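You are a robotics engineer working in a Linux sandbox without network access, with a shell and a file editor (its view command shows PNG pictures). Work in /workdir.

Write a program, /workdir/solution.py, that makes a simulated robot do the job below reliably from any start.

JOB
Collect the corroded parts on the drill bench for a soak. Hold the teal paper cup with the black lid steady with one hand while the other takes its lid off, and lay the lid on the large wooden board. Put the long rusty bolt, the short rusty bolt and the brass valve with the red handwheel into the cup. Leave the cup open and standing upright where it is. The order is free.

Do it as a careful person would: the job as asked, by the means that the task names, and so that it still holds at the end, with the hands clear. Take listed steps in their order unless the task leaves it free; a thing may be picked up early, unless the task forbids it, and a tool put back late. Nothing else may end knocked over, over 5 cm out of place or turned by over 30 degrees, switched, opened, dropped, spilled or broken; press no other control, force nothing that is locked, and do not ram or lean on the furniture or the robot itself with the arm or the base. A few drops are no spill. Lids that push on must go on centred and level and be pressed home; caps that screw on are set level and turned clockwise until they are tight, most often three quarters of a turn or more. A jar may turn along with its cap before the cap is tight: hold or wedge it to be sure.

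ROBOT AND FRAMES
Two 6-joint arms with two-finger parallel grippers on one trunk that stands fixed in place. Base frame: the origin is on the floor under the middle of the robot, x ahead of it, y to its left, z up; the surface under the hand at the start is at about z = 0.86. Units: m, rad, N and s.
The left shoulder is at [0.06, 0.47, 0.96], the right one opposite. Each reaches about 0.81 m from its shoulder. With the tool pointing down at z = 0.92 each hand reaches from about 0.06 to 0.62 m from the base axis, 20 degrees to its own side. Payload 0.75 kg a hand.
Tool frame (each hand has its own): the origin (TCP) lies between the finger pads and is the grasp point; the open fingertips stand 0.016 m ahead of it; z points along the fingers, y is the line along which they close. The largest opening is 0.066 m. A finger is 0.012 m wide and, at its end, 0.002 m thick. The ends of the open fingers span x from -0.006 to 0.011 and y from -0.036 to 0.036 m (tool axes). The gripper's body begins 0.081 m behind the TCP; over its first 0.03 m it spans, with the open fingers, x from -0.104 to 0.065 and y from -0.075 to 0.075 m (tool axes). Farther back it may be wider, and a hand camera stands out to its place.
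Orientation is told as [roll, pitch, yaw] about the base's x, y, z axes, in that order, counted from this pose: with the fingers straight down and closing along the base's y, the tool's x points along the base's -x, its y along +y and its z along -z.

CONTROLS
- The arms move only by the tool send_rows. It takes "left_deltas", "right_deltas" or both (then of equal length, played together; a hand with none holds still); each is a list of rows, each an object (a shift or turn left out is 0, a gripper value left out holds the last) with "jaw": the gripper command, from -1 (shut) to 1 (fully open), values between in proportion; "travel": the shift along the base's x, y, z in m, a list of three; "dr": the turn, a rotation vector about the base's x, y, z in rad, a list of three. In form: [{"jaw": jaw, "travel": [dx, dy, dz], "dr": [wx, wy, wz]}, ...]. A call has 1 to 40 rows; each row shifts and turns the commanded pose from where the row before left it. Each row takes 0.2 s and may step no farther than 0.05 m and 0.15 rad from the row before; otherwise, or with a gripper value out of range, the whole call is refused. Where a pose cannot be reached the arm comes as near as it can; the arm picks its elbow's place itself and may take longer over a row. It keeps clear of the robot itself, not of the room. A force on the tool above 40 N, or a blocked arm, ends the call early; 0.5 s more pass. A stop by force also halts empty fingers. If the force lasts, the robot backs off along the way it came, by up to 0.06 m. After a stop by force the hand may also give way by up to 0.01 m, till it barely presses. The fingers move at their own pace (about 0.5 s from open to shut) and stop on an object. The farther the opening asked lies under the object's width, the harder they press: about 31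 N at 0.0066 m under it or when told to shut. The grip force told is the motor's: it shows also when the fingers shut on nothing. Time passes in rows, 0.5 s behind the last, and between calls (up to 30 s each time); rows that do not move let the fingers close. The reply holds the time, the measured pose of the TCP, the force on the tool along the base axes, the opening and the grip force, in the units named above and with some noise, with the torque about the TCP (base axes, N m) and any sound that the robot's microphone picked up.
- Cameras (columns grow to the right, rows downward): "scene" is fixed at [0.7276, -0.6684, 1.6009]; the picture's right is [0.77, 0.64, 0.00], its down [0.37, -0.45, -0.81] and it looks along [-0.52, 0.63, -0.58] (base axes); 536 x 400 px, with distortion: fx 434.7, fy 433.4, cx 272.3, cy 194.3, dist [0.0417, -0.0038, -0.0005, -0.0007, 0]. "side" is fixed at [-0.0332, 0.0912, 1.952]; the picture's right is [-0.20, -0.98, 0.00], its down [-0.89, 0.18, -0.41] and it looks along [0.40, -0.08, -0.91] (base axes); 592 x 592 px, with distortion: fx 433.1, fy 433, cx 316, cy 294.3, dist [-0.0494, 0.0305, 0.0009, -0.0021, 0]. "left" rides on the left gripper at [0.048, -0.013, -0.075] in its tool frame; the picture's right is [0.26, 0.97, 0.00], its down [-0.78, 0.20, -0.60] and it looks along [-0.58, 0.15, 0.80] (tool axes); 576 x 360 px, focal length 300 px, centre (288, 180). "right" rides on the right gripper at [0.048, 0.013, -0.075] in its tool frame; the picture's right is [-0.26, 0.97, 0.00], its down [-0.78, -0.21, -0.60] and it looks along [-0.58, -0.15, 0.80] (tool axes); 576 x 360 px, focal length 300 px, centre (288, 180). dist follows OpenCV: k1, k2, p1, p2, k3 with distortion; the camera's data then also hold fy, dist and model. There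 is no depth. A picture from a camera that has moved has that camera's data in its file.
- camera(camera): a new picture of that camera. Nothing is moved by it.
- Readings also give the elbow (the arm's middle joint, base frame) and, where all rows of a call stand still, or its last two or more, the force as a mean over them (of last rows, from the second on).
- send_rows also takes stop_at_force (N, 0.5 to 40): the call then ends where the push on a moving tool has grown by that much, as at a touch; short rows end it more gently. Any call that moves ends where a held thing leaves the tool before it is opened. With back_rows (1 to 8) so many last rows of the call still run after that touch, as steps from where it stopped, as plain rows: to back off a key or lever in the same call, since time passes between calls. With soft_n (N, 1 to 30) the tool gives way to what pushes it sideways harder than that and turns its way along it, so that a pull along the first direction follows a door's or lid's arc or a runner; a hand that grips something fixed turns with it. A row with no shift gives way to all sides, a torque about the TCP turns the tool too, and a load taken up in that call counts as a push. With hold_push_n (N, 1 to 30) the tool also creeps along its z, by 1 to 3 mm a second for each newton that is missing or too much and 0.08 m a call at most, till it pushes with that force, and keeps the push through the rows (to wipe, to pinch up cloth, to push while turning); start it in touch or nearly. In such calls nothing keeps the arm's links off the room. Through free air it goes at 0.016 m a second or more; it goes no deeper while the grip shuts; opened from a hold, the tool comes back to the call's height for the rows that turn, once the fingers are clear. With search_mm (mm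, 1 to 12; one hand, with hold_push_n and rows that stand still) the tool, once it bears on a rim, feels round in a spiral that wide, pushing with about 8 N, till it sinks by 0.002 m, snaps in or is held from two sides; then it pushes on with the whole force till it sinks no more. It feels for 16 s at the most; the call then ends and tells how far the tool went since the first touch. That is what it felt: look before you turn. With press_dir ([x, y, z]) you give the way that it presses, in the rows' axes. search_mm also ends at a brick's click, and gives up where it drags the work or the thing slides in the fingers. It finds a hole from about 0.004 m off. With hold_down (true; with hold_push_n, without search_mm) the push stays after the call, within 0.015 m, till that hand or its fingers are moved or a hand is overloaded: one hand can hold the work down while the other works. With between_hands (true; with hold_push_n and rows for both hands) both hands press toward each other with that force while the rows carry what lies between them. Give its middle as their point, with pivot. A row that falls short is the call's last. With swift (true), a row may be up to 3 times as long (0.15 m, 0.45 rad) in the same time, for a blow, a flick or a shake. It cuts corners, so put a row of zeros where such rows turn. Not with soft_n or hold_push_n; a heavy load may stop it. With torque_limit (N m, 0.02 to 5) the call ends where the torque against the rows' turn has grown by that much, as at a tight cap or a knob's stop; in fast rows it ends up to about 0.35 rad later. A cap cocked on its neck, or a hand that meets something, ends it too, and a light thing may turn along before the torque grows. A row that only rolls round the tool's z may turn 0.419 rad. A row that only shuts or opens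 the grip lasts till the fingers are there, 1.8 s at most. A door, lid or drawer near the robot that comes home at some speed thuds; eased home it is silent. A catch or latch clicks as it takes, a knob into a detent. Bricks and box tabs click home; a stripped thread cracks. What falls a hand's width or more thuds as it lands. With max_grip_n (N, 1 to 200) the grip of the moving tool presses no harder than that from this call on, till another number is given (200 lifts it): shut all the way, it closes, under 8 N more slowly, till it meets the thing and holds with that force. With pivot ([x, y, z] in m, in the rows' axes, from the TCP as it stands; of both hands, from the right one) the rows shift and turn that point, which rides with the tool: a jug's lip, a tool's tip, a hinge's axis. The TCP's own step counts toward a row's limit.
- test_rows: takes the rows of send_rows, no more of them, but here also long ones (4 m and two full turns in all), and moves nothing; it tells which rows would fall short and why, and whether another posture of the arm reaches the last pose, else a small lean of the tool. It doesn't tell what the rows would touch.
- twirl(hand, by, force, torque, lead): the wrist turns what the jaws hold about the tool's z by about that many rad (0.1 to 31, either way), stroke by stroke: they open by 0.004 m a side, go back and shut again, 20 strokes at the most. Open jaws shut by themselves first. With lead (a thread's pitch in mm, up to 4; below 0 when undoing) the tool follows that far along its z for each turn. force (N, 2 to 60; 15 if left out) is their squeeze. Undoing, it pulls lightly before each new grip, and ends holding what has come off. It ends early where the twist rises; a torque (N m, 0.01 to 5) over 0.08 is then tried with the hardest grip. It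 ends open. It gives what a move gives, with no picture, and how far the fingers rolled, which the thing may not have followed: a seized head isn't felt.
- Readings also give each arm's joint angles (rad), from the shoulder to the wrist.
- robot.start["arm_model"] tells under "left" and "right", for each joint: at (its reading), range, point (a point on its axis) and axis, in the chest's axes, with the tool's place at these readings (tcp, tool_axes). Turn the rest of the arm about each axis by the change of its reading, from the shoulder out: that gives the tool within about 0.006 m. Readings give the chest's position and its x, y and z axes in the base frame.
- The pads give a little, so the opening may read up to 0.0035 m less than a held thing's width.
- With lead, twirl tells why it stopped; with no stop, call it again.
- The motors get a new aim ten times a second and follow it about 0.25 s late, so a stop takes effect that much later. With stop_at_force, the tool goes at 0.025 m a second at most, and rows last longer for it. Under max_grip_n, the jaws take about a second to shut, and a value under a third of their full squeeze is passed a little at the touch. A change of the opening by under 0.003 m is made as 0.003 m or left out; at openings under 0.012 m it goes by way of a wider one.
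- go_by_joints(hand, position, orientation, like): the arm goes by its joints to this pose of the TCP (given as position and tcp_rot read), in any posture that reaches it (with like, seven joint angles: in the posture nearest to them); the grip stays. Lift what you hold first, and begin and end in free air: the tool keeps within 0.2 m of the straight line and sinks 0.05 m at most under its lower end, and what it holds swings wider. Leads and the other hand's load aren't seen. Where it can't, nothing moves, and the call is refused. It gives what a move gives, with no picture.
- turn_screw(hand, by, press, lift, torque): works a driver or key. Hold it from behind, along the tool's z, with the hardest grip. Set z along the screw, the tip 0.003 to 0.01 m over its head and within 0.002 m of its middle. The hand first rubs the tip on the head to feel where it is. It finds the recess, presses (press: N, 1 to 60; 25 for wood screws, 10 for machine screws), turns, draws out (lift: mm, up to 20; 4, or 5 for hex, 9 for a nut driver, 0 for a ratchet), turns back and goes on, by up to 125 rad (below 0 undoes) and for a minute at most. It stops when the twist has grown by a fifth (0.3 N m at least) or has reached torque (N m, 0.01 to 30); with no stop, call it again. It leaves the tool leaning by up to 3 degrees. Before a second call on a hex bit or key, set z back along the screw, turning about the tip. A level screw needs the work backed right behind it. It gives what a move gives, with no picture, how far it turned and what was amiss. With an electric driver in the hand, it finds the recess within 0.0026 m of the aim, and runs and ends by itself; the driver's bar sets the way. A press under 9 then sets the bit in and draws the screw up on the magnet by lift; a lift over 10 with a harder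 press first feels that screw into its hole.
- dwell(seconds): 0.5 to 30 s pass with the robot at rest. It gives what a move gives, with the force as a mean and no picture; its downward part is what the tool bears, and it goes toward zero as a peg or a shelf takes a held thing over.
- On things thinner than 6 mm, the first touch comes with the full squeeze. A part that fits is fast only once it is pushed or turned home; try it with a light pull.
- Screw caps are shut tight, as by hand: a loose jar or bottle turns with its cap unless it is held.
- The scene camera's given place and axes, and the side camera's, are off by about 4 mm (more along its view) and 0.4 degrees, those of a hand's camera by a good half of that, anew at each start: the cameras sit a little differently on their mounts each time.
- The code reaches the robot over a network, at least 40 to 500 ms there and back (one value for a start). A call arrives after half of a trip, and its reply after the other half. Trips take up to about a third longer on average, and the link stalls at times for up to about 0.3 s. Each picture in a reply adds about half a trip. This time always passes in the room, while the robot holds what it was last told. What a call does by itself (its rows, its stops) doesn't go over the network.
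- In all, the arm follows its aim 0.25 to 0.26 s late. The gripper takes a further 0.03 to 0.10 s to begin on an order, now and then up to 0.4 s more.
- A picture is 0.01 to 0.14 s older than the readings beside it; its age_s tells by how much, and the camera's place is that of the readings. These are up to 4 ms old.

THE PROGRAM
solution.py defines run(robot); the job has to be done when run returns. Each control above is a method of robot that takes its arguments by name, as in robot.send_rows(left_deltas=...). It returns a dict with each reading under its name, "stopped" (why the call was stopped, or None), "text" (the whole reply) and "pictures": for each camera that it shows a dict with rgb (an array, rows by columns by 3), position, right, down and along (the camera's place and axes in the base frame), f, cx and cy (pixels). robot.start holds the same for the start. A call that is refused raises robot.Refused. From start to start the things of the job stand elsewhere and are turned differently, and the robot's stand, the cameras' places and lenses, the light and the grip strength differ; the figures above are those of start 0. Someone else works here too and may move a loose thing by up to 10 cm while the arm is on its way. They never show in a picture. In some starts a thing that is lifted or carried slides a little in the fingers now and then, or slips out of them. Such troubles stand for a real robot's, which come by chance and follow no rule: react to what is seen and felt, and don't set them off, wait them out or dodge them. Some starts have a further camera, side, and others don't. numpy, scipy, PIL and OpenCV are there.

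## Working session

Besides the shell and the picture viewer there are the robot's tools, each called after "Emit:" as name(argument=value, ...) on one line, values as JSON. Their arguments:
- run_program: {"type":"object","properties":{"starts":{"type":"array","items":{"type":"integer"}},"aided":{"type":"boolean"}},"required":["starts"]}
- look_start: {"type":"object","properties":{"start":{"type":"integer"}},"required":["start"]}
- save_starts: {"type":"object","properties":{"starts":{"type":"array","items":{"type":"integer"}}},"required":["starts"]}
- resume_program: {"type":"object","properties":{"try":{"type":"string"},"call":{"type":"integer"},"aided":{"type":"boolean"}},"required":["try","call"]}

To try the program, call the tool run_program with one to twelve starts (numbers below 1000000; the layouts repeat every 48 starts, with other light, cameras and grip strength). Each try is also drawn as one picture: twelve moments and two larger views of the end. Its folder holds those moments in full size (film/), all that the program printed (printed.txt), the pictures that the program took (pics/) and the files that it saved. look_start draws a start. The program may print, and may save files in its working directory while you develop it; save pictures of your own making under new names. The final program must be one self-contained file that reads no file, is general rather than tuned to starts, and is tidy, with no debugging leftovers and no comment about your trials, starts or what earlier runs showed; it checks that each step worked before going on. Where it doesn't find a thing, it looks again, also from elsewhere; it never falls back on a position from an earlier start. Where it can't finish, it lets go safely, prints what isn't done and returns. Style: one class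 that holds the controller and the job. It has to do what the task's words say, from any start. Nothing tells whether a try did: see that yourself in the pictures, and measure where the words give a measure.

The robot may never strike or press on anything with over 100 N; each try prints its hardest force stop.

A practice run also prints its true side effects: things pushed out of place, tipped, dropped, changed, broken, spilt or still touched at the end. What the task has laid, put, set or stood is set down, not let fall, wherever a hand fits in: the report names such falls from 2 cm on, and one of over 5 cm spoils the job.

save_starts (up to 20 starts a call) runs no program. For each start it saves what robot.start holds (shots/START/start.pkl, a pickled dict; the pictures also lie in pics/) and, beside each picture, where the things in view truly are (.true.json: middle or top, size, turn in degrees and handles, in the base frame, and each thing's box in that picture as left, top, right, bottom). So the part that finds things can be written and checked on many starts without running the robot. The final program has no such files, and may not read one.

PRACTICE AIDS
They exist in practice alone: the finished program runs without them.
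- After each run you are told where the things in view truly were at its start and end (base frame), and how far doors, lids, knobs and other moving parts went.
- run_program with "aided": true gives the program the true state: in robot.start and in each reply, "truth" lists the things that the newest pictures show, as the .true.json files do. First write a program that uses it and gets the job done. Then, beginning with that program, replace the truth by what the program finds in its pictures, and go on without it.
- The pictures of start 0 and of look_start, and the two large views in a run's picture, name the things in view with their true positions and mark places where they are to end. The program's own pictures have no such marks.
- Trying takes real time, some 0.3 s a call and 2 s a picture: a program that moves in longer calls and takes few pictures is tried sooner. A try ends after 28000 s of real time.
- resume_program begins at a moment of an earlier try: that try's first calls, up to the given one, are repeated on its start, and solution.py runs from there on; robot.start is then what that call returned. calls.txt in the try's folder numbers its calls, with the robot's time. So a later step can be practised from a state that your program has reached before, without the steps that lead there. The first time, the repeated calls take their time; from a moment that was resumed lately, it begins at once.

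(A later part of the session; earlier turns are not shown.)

Emit:
run_program(starts=[1,17], aided=true)

```text
start 1: the program ran to its end; ended at 139 s after 109 calls; force stops 0; side effects: none; picture: runs/035_start1/film.png
truly, at the start (base frame, m): paper coffee cup middle [0.295, 0.209, 0.941], turned 81.0 degrees; long rusty bolt middle [0.34, 0.093, 0.868], turned -160.0 degrees; short rusty bolt middle [0.398, -0.1, 0.868], turned 41.0 degrees; tarnished brass valve middle [0.276, -0.214, 0.888], turned 158.0 degrees; cup lid middle [0.295, 0.209, 1.032], turned 81.0 degrees; pine block middle [0.5, -0.326, 0.875], turned 0.0 degrees
truly, at the end (base frame, m): paper coffee cup middle [0.295, 0.209, 0.941], turned 81.0 degrees; long rusty bolt middle [0.34, 0.093, 0.868], turned -160.0 degrees; short rusty bolt middle [0.398, -0.1, 0.868], turned 41.0 degrees; tarnished brass valve middle [0.276, -0.214, 0.888], turned 158.0 degrees; cup lid middle [0.295, 0.209, 1.032], turned 81.0 degrees; drill vise screw middle [0.403, 0.705, 1.07], turned to -0.0 degrees (shut 0.0, open 2520.0); drill press switch middle [0.47, 0.705, 1.331], turned to -0.0 degrees (shut 0.0, open 50.0); drill vise jaw middle [0.48, 0.705, 1.069], slid to -0.0 (shut 0.0, open 0.028); drill press chuck middle [0.535, 0.705, 1.212], turned to 0.0 degrees (shut 0.0, open 360.0); drill press feed lever middle [0.57, 0.619, 1.33], turned to -0.0 degrees (shut 0.0, open 160.0); drill press quill middle [0.535, 0.705, 1.303], slid to -0.0 (shut 0.0, open 0.07); drill press table middle [0.54, 0.705, 1.041], slid to 0.06 (shut 0.0, open 0.08)
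truly, parts that move: spring clamp handle turns from -28 (shut) to 14 (open) degrees: -0.2 at the start, -0.2 to -0.2 on the way, -0.2 at the end; spring clamp handle turns from -28 (shut) to 14 (open) degrees: -0.2 at the start, -0.2 to -0.2 on the way, -0.2 at the end; drill vise screw turns from 0 (shut) to 2520 (open) degrees: -0 at the start, -0 to -0 on the way, -0 at the end; drill vise jaw slides from 0 (shut) to 28 (open) mm: -0 at the start, -0 to -0 on the way, -0 at the end; drill press table slides from 0 (shut) to 80 (open) mm: 60 at the start, 60 to 60 on the way, 60 at the end; drill press chuck turns from 0 (shut) to 360 (open) degrees: 0 at the start, 0 to 0 on the way, 0 at the end; drill press switch turns from 0 (shut) to 50 (open) degrees: -0 at the start, -0 to -0 on the way, -0 at the end; drill press quill slides from 0 (shut) to 70 (open) mm: -0 at the start, -0 to -0 on the way, -0 at the end
Not done, or not seen to be: opening the cup; laying the lid on the board; putting the long bolt into the cup; putting the short bolt into the cup; putting the valve into the cup; leaving the cup upright in its place

start 17: the program ran to its end; ended at 31 s after 29 calls; force stops 0; side effects: none; picture: runs/035_start17/film.png
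truly, at the start (base frame, m): paper coffee cup middle [0.519, 0.32, 0.941], turned 136.0 degrees; long rusty bolt middle [0.301, 0.17, 0.868], turned -130.0 degrees; short rusty bolt middle [0.278, -0.057, 0.868], turned -37.0 degrees; tarnished brass valve middle [0.411, -0.089, 0.888], turned -140.0 degrees; drill vise screw middle [0.403, 0.505, 1.07], turned to -0.0 degrees (shut 0.0, open 2520.0); cup lid middle [0.519, 0.32, 1.032], turned 136.0 degrees; drill press switch middle [0.47, 0.505, 1.331], turned to -0.0 degrees (shut 0.0, open 50.0); drill vise jaw middle [0.48, 0.505, 1.069], slid to -0.0 (shut 0.0, open 0.028); drill press chuck middle [0.535, 0.505, 1.212], turned to 0.0 degrees (shut 0.0, open 360.0); drill press feed lever middle [0.57, 0.419, 1.33], turned to -0.0 degrees (shut 0.0, open 160.0); drill press quill middle [0.535, 0.505, 1.303], slid to -0.0 (shut 0.0, open 0.07); drill press table middle [0.54, 0.505, 1.041], slid to 0.06 (shut 0.0, open 0.08); table crank middle [0.67, 0.433, 1.068], turned to -0.0 degrees (shut -2160.0, open 720.0)
truly, at the end (base frame, m): paper coffee cup middle [0.519, 0.32, 0.941], turned 136.0 degrees; long rusty bolt middle [0.301, 0.17, 0.868], turned -130.0 degrees; short rusty bolt middle [0.278, -0.057, 0.868], turned -37.0 degrees; tarnished brass valve middle [0.411, -0.089, 0.888], turned -140.0 degrees; drill vise screw middle [0.403, 0.505, 1.07], turned to -0.0 degrees (shut 0.0, open 2520.0); drill press switch middle [0.47, 0.505, 1.331], turned to -0.0 degrees (shut 0.0, open 50.0); drill vise jaw middle [0.48, 0.505, 1.069], slid to -0.0 (shut 0.0, open 0.028); drill press chuck middle [0.535, 0.505, 1.212], turned to 0.0 degrees (shut 0.0, open 360.0); drill press quill middle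 [0.535, 0.505, 1.303], slid to -0.0 (shut 0.0, open 0.07); drill press table middle [0.54, 0.505, 1.041], slid to 0.06 (shut 0.0, open 0.08); cup lid middle [0.519, 0.32, 1.032], turned 136.0 degrees; drill press feed lever middle [0.57, 0.419, 1.33], turned to -0.0 degrees (shut 0.0, open 160.0)
truly, parts that move: drill vise screw turns from 0 (shut) to 2520 (open) degrees: -0 at the start, -0 to -0 on the way, -0 at the end; drill press switch turns from 0 (shut) to 50 (open) degrees: -0 at the start, -0 to -0 on the way, -0 at the end; drill vise jaw slides from 0 (shut) to 28 (open) mm: -0 at the start, -0 to -0 on the way, -0 at the end; drill press chuck turns from 0 (shut) to 360 (open) degrees: 0 at the start, 0 to 0 on the way, 0 at the end; drill press feed lever turns from 0 (shut) to 160 (open) degrees: -0 at the start, -0 to -0 on the way, -0 at the end; drill press quill slides from 0 (shut) to 70 (open) mm: -0 at the start, -0 to -0 on the way, -0 at the end; drill press table slides from 0 (shut) to 80 (open) mm: 60 at the start, 60 to 60 on the way, 60 at the end; table crank turns from -2160 (shut) to 720 (open) degrees: -0 at the start, -0 to -0 on the way, -0 at the end
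Not done, or not seen to be: opening the cup; laying the lid on the board; putting the long bolt into the cup; putting the short bolt into the cup; putting the valve into the cup; leaving the cup upright in its place
```

```bash
cd /workdir && cat > lg.sh <<'E'
#!/bin/bash
# lg.sh N [pattern-to-drop]: the last N logs from 'prepare' on
for r in $(ls -d runs/* | tail -$1); do echo "== $r: $(tail -1 $r/printed.txt)"; sed -n '/<prepare/,$p' $r/log.txt | grep -vE "${2:-<rest|<look_at}" | cut -c1-${W:-190}; done
E
chmod +x lg.sh; ./lg.sh 2
```

```text
== runs/035_start1: Not done, or not seen to be: opening the cup; laying the lid on the board; putting the long bolt into the cup; putting the short bolt into the cup; putting the valve into the cup; leaving the cup upright in its place
 48    71 <prepare() True from 0 cup[295,209,941]y81t0 lid[295,209,1032]y81t0
 48    71 drill [550,720,0,550,720,0] [0.54, 0.705, 1.041]
 55    80  sight left False  0 [303,208,941] [-0.  -0.1] cup[295,209,941]y81t0
 59    83   sight left True False 1.0 [303,208,941] [-0. -0.] cup[295,209,941]y81t0
 59    83  <calibrate(left,1) True from 57 
 62    86  sight left False  0 [303,208,941] [-0. -0.] cup[295,209,941]y81t0
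 66    90   sight left True False 1.0 [303,208,941] [-0. -0.] cup[295,209,941]y81t0
 66    90  <calibrate(left,1) True from 64 
 69    93  sight left False  0 [303,208,941] [-0. -0.] cup[295,209,941]y81t0
 73    96   sight left True False 1.0 [303,207,941] [-0. -0.] cup[295,209,941]y81t0
 73    96  <calibrate(left,1) True from 71 
 76    99  sight left False  0 [303,207,941] [-0. -0.] cup[295,209,941]y81t0
 80   102   sight left True False 1.0 [304,208,941] [-0.  0.] cup[295,209,941]y81t0
 80   102  <calibrate(left,1) True from 78 
 83   106  sight left True False 1.0 [304,209,941] [-0. -0.] cup[295,209,941]y81t0
 85   110  sight left False  0 [304,209,941] [-0. -0.] cup[295,209,941]y81t0
 90   114   sight left True False 1.0 [303,208,941] [-0. -0.] cup[295,209,941]y81t0
 90   114  <calibrate(left,1) True from 87 
 93   118  sight left True False 1.0 [303,208,941] [-0. -0.] cup[295,209,941]y81t0
 95   121  sight left False  0 [303,208,941] [-0. -0.] cup[295,209,941]y81t0
100   126   sight left True False 1.0 [303,208,941] [-0. -0.] cup[295,209,941]y81t0
100   126  <calibrate(left,1) True from 97 
100   126 <hold_cup() False from 48 cup[295,209,941]y81t0 lid[295,209,1032]y81t0
104   133  <release_cup() None from 104 cup[295,209,941]y81t0 lid[295,209,1032]y81t0
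109   139 <leave_cup() False from 100 cup[295,209,941]y81t0 lid[295,209,1032]y81t0
109   139 END ['long bolt', 'short bolt', 'valve'] cpu27 cup[295,209,941]y81t0 lid[295,209,1032]y81t0 long bolt[340,93,868]y-160t3 short bolt[398,-100,868]y41t4 valve[276,-214,888]y158t0
== runs/035_start17: Not done, or not seen to be: opening the cup; laying the lid on the board; putting the long bolt into the cup; putting the short bolt into the cup; putting the valve into the cup; leaving the cup upright in its place
 28    28 <prepare() False from 0 cup[519,320,941]y136t0 lid[519,320,1032]y136t0
 28    28 drill [550,490,0,560,490,0] [0.54, 0.505, 1.041]
 29    31  <release_cup() None from 29 cup[519,320,941]y136t0 lid[519,320,1032]y136t0
 29    31 <leave_cup() False from 28 cup[519,320,941]y136t0 lid[519,320,1032]y136t0
 29    31 END ['long bolt', 'short bolt', 'valve'] cpu7 cup[519,320,941]y136t0 lid[519,320,1032]y136t0 long bolt[301,170,868]y-130t3 short bolt[278,-57,868]y-37t4 valve[411,-89,888]y-140t0
```

```bash
cd /workdir && ls && wc -l src/* && cat src/e_job.py
```

```text
__pycache__
bundle.pkl
crop.py
devrun.py
dv.py
exp.py
fing.py
fing2.py
fitcone.py
k0.txt
k1.txt
kin.py
lg.sh
lib.py
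lv.py
main.py
mont.py
old_e_job_push.py
pics
runs
shots
solution.py
src
start0
summ.py
t1.py
t10.py
t11.py
t12.py
t13.py
t14.py
t15.py
t16.py
t17.py
t18.py
t19.py
t2.py
t20.py
t21.py
t22.py
t23.py
t24.py
t25.py
t26.py
t3.py
t4.py
t5.py
t6.py
t7.py
t8.py
t9.py
top.py
view
vis.py
  290 src/a_geometry.py
  228 src/b_vision.py
  150 src/c_things.py
  428 src/d_controller.py
  399 src/e_job.py
    4 src/z_run.py
 1499 total

    # --------------------------------------------------------------------------------- the cup

    def cup_grip(self, heading, back=0.0, up=0.0, place=None):
        """The left hand's pose about the cup's foot, the only place narrow enough for the fingers."""
        foot = np.r_[self.cup[:2] if place is None else place, TABLE + 0.028 + up]
        return foot - level(heading) * (CUP_LEAD + back), tool_axes(heading, 0.47)

    def see_cup(self, hand):
        """Sights the cup from where the hand is, else from elsewhere; tells whether it stood as thought."""
        before = self.cup
        if self.sight_cup(self.look(hand)):
            return norm(self.cup[:2] - before[:2]) < 0.015
        self.find_cup([self.look(camera) for camera in self.cameras])
        self.calibrate(hand, 1)
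        return False

    def hold_cup(self):
        """Grips the cup so that the fingers close along the line on which the right hand will push."""
        for _ in range(0 if self.cup_held else 6):
            self.open("left")
            outward = heading_of(self.cup[:3] - SHOULDER["left"])
            square = heading_of(self.cup[:3] - SHOULDER["right"]) - np.pi / 2
            options = [SimpleNamespace(heading=heading, cost=0.3 * abs(heading - outward) + abs(heading - square),
                                       poses=[self.cup_grip(heading, *at) for at in ((0.09, 0.05), (0.06, 0.004), (0, 0))])
                       for heading in outward + np.arange(-0.9, 1.3, 0.1)]
            grip = self.begin("left", self.plan("left", options, self.world("left", ("cup", "bench")), 0.004))
            if grip is None:
                self.rest("right")
                continue
            for back, up, within in ((0.06, 0.004, 0.003), (0.03, 0, 0.0012), (-0.002, 0, 0.002)):
                if not self.see_cup("left"):
                    break
                self.glide("left", *self.cup_grip(grip.heading, back, up), step=0.005, within=within)
            else:
                self.cup_held = True
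                if self.grip_cup():
                    break
                self.release_cup()
        return self.cup_held

    def grip_cup(self):
        """Shuts the left hand on the cup, which centres it between the fingers."""
        if self.close("left", CUP_GRIP) < 0.045:
            return False
        place, axes = self.pose("left")
        self.state[CUP_STATE] = [*(place + CUP_LEAD * level(heading_of(axes[:, 2])))[:2], CUP_FOOT, 0, 0]
        self.doubt_cup(0.003, 0.02)
        return True

    def regrip_cup(self):
        """Lets the cup settle on its foot and takes it again."""
        self.open("left")
        return self.grip_cup()

    def release_cup(self):
        """Lets go of the cup, backs away and looks how it stands."""
        if self.cup_held:
            self.open("left")
            back = -level(heading_of(self.pose("left")[1][:, 2]))
            self.shift("left", 0.06 * back + 0.004 * UP, 0.005)
            self.shift("left", 0.02 * back + 0.05 * UP)
            self.cup_held = False
            self.doubt_cup(0.003, 0.03)
            self.sight_cup(self.look("left"))

    def move_cup(self, places):
        """Slides the held cup to the best of these places, or lifts it over what lies in the way."""
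        heading, options = heading_of(self.pose("left")[1][:, 2]), []
        for place, lift, by in product(places, (0.002, 0.07), np.arange(-0.9, 0.91, 0.3)):
            crowded = sum(max(0.14 - norm(part.place - place), 0) for part in self.parts.values())
            poses = [self.cup_grip(heading, 0, lift), self.cup_grip(heading + by, 0, lift, place),
                     self.cup_grip(heading + by, 0, 0, place), self.cup_grip(heading + by, 0.05, 0.004, place)]
            options.append(SimpleNamespace(place=place, poses=poses,
                                           cost=5 * norm(place - self.cup[:2]) + 10 * (lift + crowded) + abs(by)))
        world = self.world("left", ("bench",))
        world.load, world.cup = in_tool(cup_balls(self.cup), *self.pose("left")), self.cup - [0, 0, 1, 0, 0]
        plans = self.plan("left", options, world, 0.0, from_here=True)
        if not plans:
            return False
        arrived = all(self.glide("left", *pose, step=0.005, within=0.002) for pose in plans[0].poses[:3])
        return self.regrip_cup() and arrived

    def bring_cup_in_reach(self):
        """Moves the cup toward the right hand if that can't get at its lid where it stands."""
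        if norm(self.cup[:2] - SHOULDER["right"][:2]) < 0.78 and self.lid_plans():
            return True
        grid = MAP[::5, ::5, :2][self.wood[::5, ::5] < -0.06]
        reach, way = norm(grid - SHOULDER["right"][:2]), norm(grid - self.cup[:2])
        return self.move_cup(grid[(reach > 0.66) & (reach < 0.75) & (grid[:, 0] > 0.345) & (way > 0.03) & (way < 0.35)])

    # --------------------------------------------------------------------------------- the lid

    def by_lid(self, way, radius, up, aside=0.0, opening=WIDE):
        """The right hand's pose with its lower fingertip at a radius and a height from the rim's middle."""
        axes = cup_axes(self.cup) @ tool_axes(way.heading, LID_DIP, way.roll)
        tip = on_cup(self.cup, way.heading + np.pi, CUP_RIM + up, radius) + aside * axes[:, 0]
        return tip - TIP * axes[:, 2] + opening / 2 * axes[:, 1] * np.sign(axes[2, 1]), axes

    def lid_plans(self):
        outward = heading_of(self.cup[:3] - SHOULDER["right"])
        holding = self.pose("left")[1][:, 2]
        options = [SimpleNamespace(heading=heading, roll=roll, cost=0.5 * abs(heading - outward) + abs(level(heading) @ holding))
                   for heading in outward + np.arange(-0.6, 0.61, 0.1) for roll in (np.pi / 2, -np.pi / 2)]
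        for way in options:
            way.poses = [self.by_lid(way, 0.09, -0.009, 0.025), self.by_lid(way, 0.042, -0.007),
                         self.by_lid(way, 0.006, -0.004), self.by_lid(way, 0.02, 0.035)]
        return self.plan("right", options, self.world("right", ("cup",), WIDE))

    def prise_lid(self, way, press):
        """Sets the lower fingertip on the wall under the lid's edge and raises it by closing the grip."""
        self.glide("right", *self.by_lid(way, 0.056, -0.009), step=0.01, within=0.0015)
        self.glide("right", *self.by_lid(way, 0.0425 - press, -0.006), step=0.004, within=0.0012)
        for opening in np.arange(0.058, 0.02, -0.004):
            self.open("right", opening)
            if self.lid_loose:
                self.open("right", max(opening - 0.008, 0.024))
                break
        return self.lid_loose

    def take_lid(self, press):
        """Prises the lid's edge up, slides the lower finger under it and lifts it off in the grip."""
        self.open("right")
        way = self.begin("right", self.lid_plans())
        if way is None or not self.see_cup("right"):
            return False
        ahead = level(way.heading)
        self.prise_lid(way, press)
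        for by, up in ((0.005, 0.002), (0.007, 0.001), (0.017, 0.002)):
            if self.lid_loose:
                self.shift("right", by * ahead + up * UP, 0.002)
        if not self.lid_loose:
            self.glide("right", *self.by_lid(way, 0.09, -0.009), step=0.01)
            return False
        self.close("right", 10)
        self.shift("right", 0.04 * UP - 0.01 * ahead, 0.005)
        if not self.holds_lid():
            return False
        self.load["right"], self.cup_height = lid_balls(LID_LEAD * UP, np.eye(3)[:, [0, 2, 1]]), CUP_RIM
        return True

    def holds_lid(self):
        return 0.011 < self.opening("right") < 0.022

    def lay_plans(self, room, height):
        """Ways to lay the lid at a height, well inside a region of the map."""
        options, upper = [], np.sign(self.pose("right")[1][2, 1])
        cells = np.argwhere(room[::3, ::3] > LID_RADIUS + 0.012) * 3
        for cell, by, dip in product(cells[::1 + len(cells) // 40], np.arange(-0.9, 0.91, 0.3), (0.45, 0.55, 0.7)):
            spot = np.r_[MAP[tuple(cell)][:2], height]
            heading = heading_of(spot - SHOULDER["right"]) + by
            axes = max((tool_axes(heading, dip, roll) for roll in (np.pi / 2, -np.pi / 2)), key=lambda a: upper * a[2, 1])
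            edge = spot + LID_RADIUS * level(heading) + 0.003 * UP
            place = edge - (LID_LEAD + LID_RADIUS) * axes[:, 2] + 0.008 * upper * axes[:, 1]
            back = place - 0.035 * level(heading) + 0.004 * UP
            options.append(SimpleNamespace(
                spot=spot, cost=0.3 * abs(by) + 3 * dip + norm(spot - SHOULDER["right"]) - 20 * room[tuple(cell)],
                poses=[(place + 0.06 * UP, axes), (place, axes), (back, axes), (back + 0.06 * UP, axes)]))
        return self.plan("right", options, self.world("right", ("bench", "load"), WIDE), 0.004)

    def lay_lid(self, room, height):
        """Sets the lid's far edge down and lowers its near edge on the opening finger."""
        plan = self.begin("right", self.lay_plans(room(), height))
        if plan is None or not self.holds_lid():
            return False
        self.notice(self.look("right"))
        if map_value(room(), plan.spot) < LID_RADIUS + 0.008:
            return False
        self.glide("right", plan.poses[1][0] + 0.012 * UP, plan.poses[1][1], step=0.01, within=0.002)
        self.glide("right", *plan.poses[1], step=0.004)
        for opening in (0.025, 0.04, 0.055, WIDE):
            self.open("right", opening)
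        self.load["right"], self.lid = None, plan.spot
        for pose in plan.poses[2:]:
            self.glide("right", *pose, step=0.005)
        return True

    def lid_on_board(self):
        """Looks for the lid where it was laid; tells whether it lies wholly on the board."""
        for _ in range(0 if self.lid is None else 3):
            view = self.look_at(self.lid)
            lid = view and find_lid(self.past_cup(view), BOARD_TOP)
            if lid is not None:
                self.lid = lid
                return map_value(self.wood, lid) > LID_RADIUS - 0.01
        return False

    def open_cup(self):
        """Takes the lid off and lays it on the board, or else on the bench; tells whether the cup is open."""
        for press in (0, 0.001, 0.002, 0.003, 0.004, 0.005):
            if self.bring_cup_in_reach() and self.take_lid(press) or self.lid_loose or not self.regrip_cup():
                break
        if self.load["right"] is None:
            return False
        for room, height in 3 * [(lambda: self.wood, BOARD_TOP)] + [(self.bare_bench, TABLE)]:
            if self.holds_lid() and self.lay_lid(room, height):
                return True
        if not self.holds_lid():
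            self.load["right"] = None
        return self.load["right"] is None

    def bare_bench(self):
        """How far each cell of the map lies inside the free part of the bench."""
        things = [self.cup[:2]] + [part.place for part in self.parts.values()]
        return np.min([-self.wood, MAP[..., 0] - 0.3, 0.3 - np.abs(MAP[..., 1] + 0.15)]
                      + [norm(MAP[..., :2] - place) - 0.06 for place in things], axis=0)

    # ------------------------------------------------------------------------------- the parts

    def part_grip(self, part, grip, back=0.0):
        """The pose that grips a part near one end, the fingers tilted toward its other end."""
        shape, end = PARTS[part.name], level(part.heading + grip.end)
        axes = turn(grip.lean * end) @ tool_axes(part.heading + grip.end + np.pi, np.pi / 2 - grip.tilt, grip.roll)
        point = part_pose(part)[0] + shape.grip * end
        fingers = np.vstack([finger_points(grip.wide, side) for side in (1, -1)]) @ axes.T
        depth = min((point[2] - part.support + fingers[:, 2].min()) / -axes[2, 2], -0.003)
        inward = unit((SHOULDER[grip.hand] - point) * [1, 1, 0])
        return point + (depth - back) * axes[:, 2] + 0.3 * max(back - 0.03, 0) * inward, axes

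    def grasped(self, part, grip):
        """A gripped part as balls in the tool frame, and the way to its free end."""
        place, axes = self.part_grip(part, grip)
        return in_tool(part_balls(part), place, axes), -level(part.heading + grip.end) @ axes

    def pick_plans(self, hand, part):
        """The best grips of a part that also suit for putting it into the cup."""
        options = []
        for end, roll, tilt, lean in product((0, np.pi), (0, np.pi), (0, 0.25, 0.5, 0.75), (0, -0.17, 0.17, -0.35, 0.35)):
            if part.name == "valve" and tilt < 0.2:
                continue
            grip = SimpleNamespace(hand=hand, end=end, roll=roll, tilt=tilt, lean=lean,
                                   wide=PARTS[part.name].wide - 0.03 * abs(lean))
            grip.cost = 0.3 * (end > 0 and part.name != "valve") + abs(tilt - 0.3) + 4 * abs(lean) + 0.1 * roll
            grip.poses = [self.part_grip(part, grip, back) for back in (0.09, 0.03, 0)]
            options.append(grip)
        plans = self.plan(hand, options, self.world(hand, ("bench", part.name), PARTS[part.name].wide), 0.004, 12)
        return [plan for plan in plans if self.drop_plans(hand, part.name, *self.grasped(part, plan), 1)][:4]

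    def drop_plans(self, hand, name, load, down, keep=4):
        """Ways to lower a load, which hangs along 'down' (tool axes), as far into the cup as the hand gets."""
        mouth, options = on_cup(self.cup, 0, CUP_RIM, 0), []
        outward = heading_of(mouth - SHOULDER[hand])
        mouth += PARTS[name].aside * level(heading_of(mouth - SHOULDER["right"]) + np.pi / 2)
        for by, slant in product(np.arange(-1.2, 1.21, 0.15), (0, -0.15) if name == "valve" else (0, -0.15, -0.3, 0.15)):
            dip = np.arcsin(down[2]) + slant
            axes = tool_axes(outward + by, dip, 0 if down[0] > 0 else np.pi)
            balls = load[:, :3] @ axes.T
            middle = ((balls + load[:, 3:]).max(0) + (balls - load[:, 3:]).min(0)) / 2
            reach = 0.044 + middle @ -level(outward + by)
            low = max(0.018 + 0.18 * reach - reach * np.tan(dip), 0.016 * np.sin(dip) - 0.02)
            place = mouth - middle * [1, 1, 0] + low * UP
            above = place + (0.018 - low - (balls[:, 2] - load[:, 3]).min()) * UP
            away = place + 0.03 * UP - 0.05 * axes[:, 2]
            options.append(SimpleNamespace(cost=0.5 * abs(by) + 2 * abs(slant),
                                           poses=[(above, axes), (place, axes), (away, axes)]))
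        return self.plan(hand, options, self.world(hand, ("cup", "load"), 0.04), 0.004, keep)

    def holds(self, hand, name):
        low, high = PARTS[name].held
        return low < self.opening(hand) < high

    def pick(self, hand, name):
        """Takes a part from the bench; returns its grip, or None if it has moved or isn't held."""
        planned = self.parts[name]
        grip = self.begin(hand, self.pick_plans(hand, planned))
        if grip is None:
            return None
        self.open(hand, grip.wide)
        for back, step in ((0.03, 0.01), (0, 0.004)):
            self.notice(self.look(hand))
            part = self.parts.get(name)
            if part is None or norm(part.place - planned.place) > 0.012 or np.cos(part.heading - planned.heading) < 0.97:
                self.glide(hand, *grip.poses[0])
                return None
            self.glide(hand, *self.part_grip(part, grip, back), step=step, within=0.0015)
        self.close(hand)
        if not self.holds(hand, name):
            self.open(hand, grip.wide)
        grip.poses = [self.part_grip(part, grip, back) for back in (0.09, 0.03, 0)]
        for pose in grip.poses[1::-1]:
            self.glide(hand, *pose, step=0.008)
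        del self.parts[name]
        if not self.holds(hand, name):
            return None
        self.load[hand], grip.down = self.grasped(part, grip)
        return grip

    def put_in_cup(self, hand, name, grip):
        plan = self.begin(hand, self.drop_plans(hand, name, self.load[hand], grip.down))
        if plan is None or not self.holds(hand, name):
            return False
        self.glide(hand, *plan.poses[0], step=0.01, within=0.002)
        self.glide(hand, *plan.poses[1], step=0.006, within=0.004)
        if norm(self.pose(hand)[0] - plan.poses[1][0]) > 0.012:
            self.glide(hand, *plan.poses[0], step=0.01)
            return False
        self.open(hand, self.opening(hand) + 0.018)
        self.load[hand] = None
        self.glide(hand, *plan.poses[2], step=0.01)
        return True

    def put_back(self, hand, name, grip):
        """Sets a part down where it was taken, if the hand still holds it."""
        if self.holds(hand, name) and self.swing(hand, grip.first):
            for pose in grip.poses:
                self.glide(hand, *pose, step=0.008, within=0.003)
            self.open(hand, grip.wide)
            self.glide(hand, *grip.poses[0])
        self.load[hand] = None

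    def collect(self, name):
        """Puts a part into the cup: by the right hand while the left steadies the cup, else by either."""
        place = None
        for _ in range(6):
            if not (name in self.parts and self.parts[name].near or self.survey([name], place)):
                return False
            place, hand = self.parts[name].place, "right"
            if not self.pick_plans(hand, self.parts[name]):
                self.release_cup()
                self.rest("left")
                if not self.pick_plans(hand, self.parts[name]):
                    hand = "left"
                    self.rest("right")
                    self.calibrate(hand, 1)
            grip = self.pick(hand, name)
            if grip is not None and self.put_in_cup(hand, name, grip):
                self.wanted.remove(name)
                return True
            if grip is not None:
                self.put_back(hand, name, grip)
        return False

    def look_for_strays(self):
        """Looks over the bench and beside the cup; a part that is seen there is wanted again."""
        missing, self.wanted = self.wanted, list(PARTS)
        self.survey([])
        self.look_at(self.cup[:2] + 0.1 * unit(SHOULDER["right"][:2] - self.cup[:2]))
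        for part in list(self.parts.values()):
            if not part.near:
                self.look_at(part.place)
        self.parts = {name: part for name, part in self.parts.items() if part.near}
        self.wanted = [name for name in PARTS if name in missing or name in self.parts]

    def fill_cup(self):
        for _ in range(3):
            for name in list(self.wanted):
                self.collect(name)
            self.look_for_strays()
            if not self.parts:
                break

    # --------------------------------------------------------------------------------- the job

    def prepare(self):
        """Finds the cup and the drill, calibrates both arms and surveys the bench."""
        views = [self.look(camera, self.reading["pictures"][camera]) for camera in self.cameras + list(SIDE)]
        for swing in (0, 0.5, 0.9, None):
            self.find_drill()
            if self.find_cup(views):
                break
            if swing is None:
                return False
            for hand in SIDE:
                self.swing(hand, REST - [swing * SIDE[hand], 0, 0, 0, 0, 0])
            views = [self.look(camera) for camera in self.cameras + list(SIDE)]
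        for hand in SIDE:
            self.find_drill()
            if not self.calibrate(hand, 4):
                return False
            self.calibrate_camera(hand)
            self.rest("left")
        self.find_drill()
        self.survey(self.wanted)
        return self.find_board()

    def leave_cup(self):
        """Stands the cup back if it had to be moved and clears the hands; tells whether it stands as it stood."""
        self.rest("right")
        stands = self.cup_home is not None
        if stands and norm(self.cup[:2] - self.cup_home) > 0.015 and self.hold_cup():
            self.move_cup([self.cup_home])
        self.release_cup()
        stands = stands and (self.sight_cup(self.look("left")) or self.calibrate("left", 1))
        self.rest("left")
        return stands and norm(self.cup[3:]) < 0.1 and norm(self.cup[:2] - self.cup_home) < 0.03

    def work(self):
        is_open = lid_laid = False
        if self.prepare() and self.hold_cup():
            self.cup_home = self.cup[:2]
            is_open = self.open_cup()
        if is_open:
            self.fill_cup()
            lid_laid = self.lid_on_board()
        steps = {"opening the cup": is_open, "laying the lid on the board": lid_laid,
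                 **{f"putting the {name} into the cup": name not in self.wanted for name in PARTS},
                 "leaving the cup upright in its place": self.leave_cup()}
        undone = [step for step, done in steps.items() if not done]
        print("Not done, or not seen to be: " + "; ".join(undone) if undone else "The job is done.")
```

```bash
cd /workdir && cat devrun.py exp.py lg.sh; head -60 runs/035_start17/log.txt
```

```text
"""dev wrapper: builds the program from src/ and adds logging against the truth"""
import glob,pickle,time,traceback,sys
exec(compile(''.join(open(f).read() for f in sorted(glob.glob('/workdir/src/[a-y]_*.py'))),'/workdir/main.py','exec'))
open('/workdir/main.py','w').write(''.join(open(f).read() for f in sorted(glob.glob('/workdir/src/[a-z]_*.py'))))
np.set_printoptions(precision=4,suppress=True,linewidth=220)
A=np.array
SHORT={'paper coffee cup':'cup','cup lid':'lid','long rusty bolt':'long bolt','short rusty bolt':'short bolt','tarnished brass valve':'valve'}
def mm(v): return str((A(v)*1000).round(0).astype(int).tolist()).replace(' ','')
class Dev(SoakJob):
    def __init__(s,robot):
        s.truth={}; s.n=0; s.depth=0; s.keep=[]; s.watch=()
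        if 'pictures' not in robot.start or 'scene' not in robot.start['pictures']: robot.start['pictures']={'scene':None,'side':None}
        s.take(robot.start); super().__init__(robot)
    def take(s,r):
        for t in r.get('truth',[]): s.truth[SHORT.get(t['name'],t['name'])]=t
    def p(s,*a):
        with open('log.txt','a') as f: print(f"{s.n:3d} {s.reading['time']:5.0f}"+' '*s.depth,*a,file=f)
    def tr(s,*names): return ' '.join(f"{n}{mm(s.truth[n]['centre'])}y{s.truth[n]['yaw']:.0f}t{s.truth[n]['tilt']}" for n in names or ('cup','lid') if n in s.truth)
    def show(s,h,tag=''):
        p,R=s.pose(h); s.p(tag,h[0],mm(p),'F',np.round(s.reading[h+'_contact_force'],0),'op',s.opening(h),s.reading[h+'_grasp_force'],s.tr(*s.watch))
    def call(s,control,**k):
        try: r=super().call(control,**k)
        except s.robot.Refused as e: s.p('REFUSED',control,e); raise
        s.n+=1; s.take(r)
        extra=[l for l in r['text'].split('\n') if not l.startswith(('left_','right_','time','chest')) and 'joints allow' not in l and control!='camera']
        if extra or r['stopped']: s.p('NOTE',control,r['stopped'],extra)
        return r
    def look(s,camera,picture=None):
        v=super().look(camera,picture); v.camera=camera; v.n=s.n; v.truth=dict(s.truth); return v
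    def sight_cup(s,v):
        ok=super().sight_cup(v); s.p('sight',v.camera,ok,getattr(v,'cup_moved',''),round(getattr(v,'flattened',0),2),mm(on_cup(s.cup,0,.0785,0)),np.degrees(s.cup[3:]).round(1),s.tr('cup')); return ok
    def cal(s):
        for h in SIDE:
            e=s.errors(h); sd=np.sqrt(np.diag(s.doubt))[ARM_STATE[h]]; s.p('cal',h,np.degrees(e[:6]).round(2),(e[6:9]*1000).round(1),'sd',np.degrees(sd[:6]).round(2),(sd[6:9]*1000).round(1))
    def dump(s,name='snap'):
        d={k:v for k,v in vars(s).items() if k not in('robot','views','keep') and not callable(v)}; d['reading']={k:v for k,v in s.reading.items() if k!='pictures'}
        pickle.dump(d,open(name+'.pkl','wb'))
    def restore(s,path):
        d=pickle.load(open(path,'rb')); d.pop('reading'); vars(s).update(d)
    def dump_views(s):
        for v in s.views: s.place_view(v)
        pickle.dump(s.colours,open('colours.pkl','wb'))
        pickle.dump([{k:(x.astype(np.uint8) if k=='rgb' else x) for k,x in vars(v).items() if k not in('light','red','blue','teal','bench','wood','grey','rust','brass','wheel')} for v in s.views],open('views.pkl','wb'))
def _short(x):
    if isinstance(x,SimpleNamespace): return '{'+' '.join(f'{k}={v:.2f}' for k,v in vars(x).items() if k in('end','roll','tilt','lean','heading') )+'}' if not hasattr(x,'rgb') else 'view'
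    if isinstance(x,np.ndarray): return mm(x) if x.size<4 else '..'
    return '' if callable(x) else str(x)
def _wrap(n):
    f=getattr(SoakJob,n)
    def g(s,*a,**k):
        if n in('pick','put_in_cup'): s.watch=('cup',a[1])
        elif n in('take_lid','lay_lid','hold_cup','move_cup'): s.watch=()
        s.depth+=1; t0=time.process_time(); n0=s.n
        try: r=f(s,*a,**k)
        finally: s.depth-=1
        if s.n>n0 or r is False or r is None: s.p(f'<{n}({",".join(map(_short,a))})',_short(r),f'from {n0}',s.tr(*s.watch) if n not in('look_at','survey','calibrate','rest') else '')
        if n=='calibrate' and a[0]=='right' and a[1]>1: s.cal()
        if n in('prepare',): s.p('drill',mm(s.drill),s.truth.get('drill press table',{}).get('centre')); s.dump('prep')
        if n in('hold_cup','bring_cup_in_reach','open_cup','collect') and s.n>n0: s.dump(f'snap{s.n}')
        return r
    setattr(Dev,n,g)
for _n in 'prepare calibrate survey find_board look_at hold_cup release_cup move_cup regrip_cup bring_cup_in_reach take_lid lay_lid lid_on_board open_cup pick put_in_cup put_back collect rest look_for_strays leave_cup'.split(): _wrap(_n)
def _notice(s,v):
    old=dict(s.parts); SoakJob.notice(s,v); out=[]
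    for n in PARTS:
        p=s.parts.get(n); t=s.truth.get(n)
        if p is not old.get(n):
            if p is None: out.append(n[0]+':LOST'); continue
            a=(np.degrees(p.heading)-t['yaw'])%360-180 if t else 0
            if n=='valve': a=(a+90)%180-90
            out.append(f"{n[0]}:{mm(p.place-t['centre'][:2]) if t else '?'}{a:.0f}d"+(f' r{p.roll:.0f}' if p.roll else '')+f' f{p.found:.2f}m{p.missed:.2f}b{p.beside:.2f}c{p.clear:.2f}')
    v.noticed=(s.cup,s.cup_height,old); s.p('notice',v.camera,f'w{s.wood.max():.3f}',*out)
Dev.notice=_notice
def _close(s,h,*a):
    r=SoakJob.close(s,h,*a); s.show(h,'closed'); return r
Dev.close=_close
def main(robot,f=None):
    j=Dev(robot)
    try: (f or Dev.work)(j)
    except Exception: j.p(traceback.format_exc()); raise
    finally: j.p('END',j.wanted,f'cpu{time.process_time():.0f}',j.tr('cup','lid',*PARTS)); j.dump_views()
from devrun import *
SN={84:'026_start0/snap59',90:'026_start3/snap53',66.5:'026_start0/prep',68.3:'026_start3/prep'}
def resume(j):
    j.restore('/workdir/runs/'+SN[min(SN,key=lambda t:abs(t-j.reading['time']))]+'.pkl'); j.depth=0; j.lid_loose=False
def verbose(j):
    p0,R0=j.pose('left')
    for n in ('glide','open','close'):
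        def w(h,*a,_f=getattr(j,n),_n=n,**k):
            r=_f(h,*a,**k)
            p,R=j.pose(h); tip=p+TIP*R[:,2]-j.opening(h)/2*R[:,1]*np.sign(R[2,1]); d=tip-on_cup(j.cup,0,CUP_RIM,0)
            j.p(_n,r,f'tip r{norm(d[:2])*1000:.1f} b{np.degrees(heading_of(d)):.0f} z{d[2]*1000:.1f}',j.opening(h),j.reading[h+'_grasp_force'],j.tr(),'L',mm(j.pose('left')[0]-p0),np.degrees(turn_between(R0,j.pose('left')[1])).round(1),j.opening('left')); return r
        setattr(j,n,w)
    b=j.begin
    def w(h,plans):
        r=b(h,plans); j.p('plan',r and {k:round(float(np.degrees(v))) for k,v in vars(r).items() if k in('push','heading','dip','roll')}); return r
    j.begin=w
#!/bin/bash
# lg.sh N [pattern-to-drop]: the last N logs from 'prepare' on
for r in $(ls -d runs/* | tail -$1); do echo "== $r: $(tail -1 $r/printed.txt)"; sed -n '/<prepare/,$p' $r/log.txt | grep -vE "${2:-<rest|<look_at}" | cut -c1-${W:-190}; done
  3     4   sight left True False 1.0 [523,314,941] [-0. -0.] cup[519,320,941]y136t0
  7    12   sight left True False 1.0 [523,307,941] [-0.  0.] cup[519,320,941]y136t0
 11    17   sight left True False 1.0 [521,306,941] [-0.  0.] cup[519,320,941]y136t0
 14    22   sight left True False 1.0 [521,307,941] [-0.  0.] cup[519,320,941]y136t0
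 14    22  <calibrate(left,4) True from 0 
 18    28  <rest(left) True from 14 
 19    28   sight right False  0 [521,307,941] [-0.  0.] cup[519,320,941]y136t0
 20    28   sight right False  0 [521,307,941] [-0.  0.] cup[519,320,941]y136t0
 21    28   sight right False  0 [521,307,941] [-0.  0.] cup[519,320,941]y136t0
 22    28   sight right False  0 [521,307,941] [-0.  0.] cup[519,320,941]y136t0
 23    28   sight right False  0 [521,307,941] [-0.  0.] cup[519,320,941]y136t0
 24    28   sight right False  0 [521,307,941] [-0.  0.] cup[519,320,941]y136t0
 25    28   sight right False  0 [521,307,941] [-0.  0.] cup[519,320,941]y136t0
 26    28   sight right False  0 [521,307,941] [-0.  0.] cup[519,320,941]y136t0
 27    28   sight right False  0 [521,307,941] [-0.  0.] cup[519,320,941]y136t0
 28    28   sight right False  0 [521,307,941] [-0.  0.] cup[519,320,941]y136t0
 28    28  <calibrate(right,4) False from 18 
 28    28  cal left [ 0.07  0.02 -0.08 -4.12 -1.53  1.47] [-0.   0.6 -7.5] sd [1.13 0.2  0.18 0.11 0.05 0.22] [0.3 0.3 0.5]
 28    28  cal right [0. 0. 0. 0. 0. 0.] [0. 0. 0.] sd [1.15 0.46 0.29 3.44 2.29 3.44] [1.5 1.5 3. ]
 28    28 <prepare() False from 0 cup[519,320,941]y136t0 lid[519,320,1032]y136t0
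 28    28 drill [550,490,0,560,490,0] [0.54, 0.505, 1.041]
 29    31  <rest(right) True from 28 
 29    31  <release_cup() None from 29 cup[519,320,941]y136t0 lid[519,320,1032]y136t0
 29    31 <leave_cup() False from 28 cup[519,320,941]y136t0 lid[519,320,1032]y136t0
 29    31 END ['long bolt', 'short bolt', 'valve'] cpu7 cup[519,320,941]y136t0 lid[519,320,1032]y136t0 long bolt[301,170,868]y-130t3 short bolt[278,-57,868]y-37t4 valve[411,-89,888]y-140t0
```

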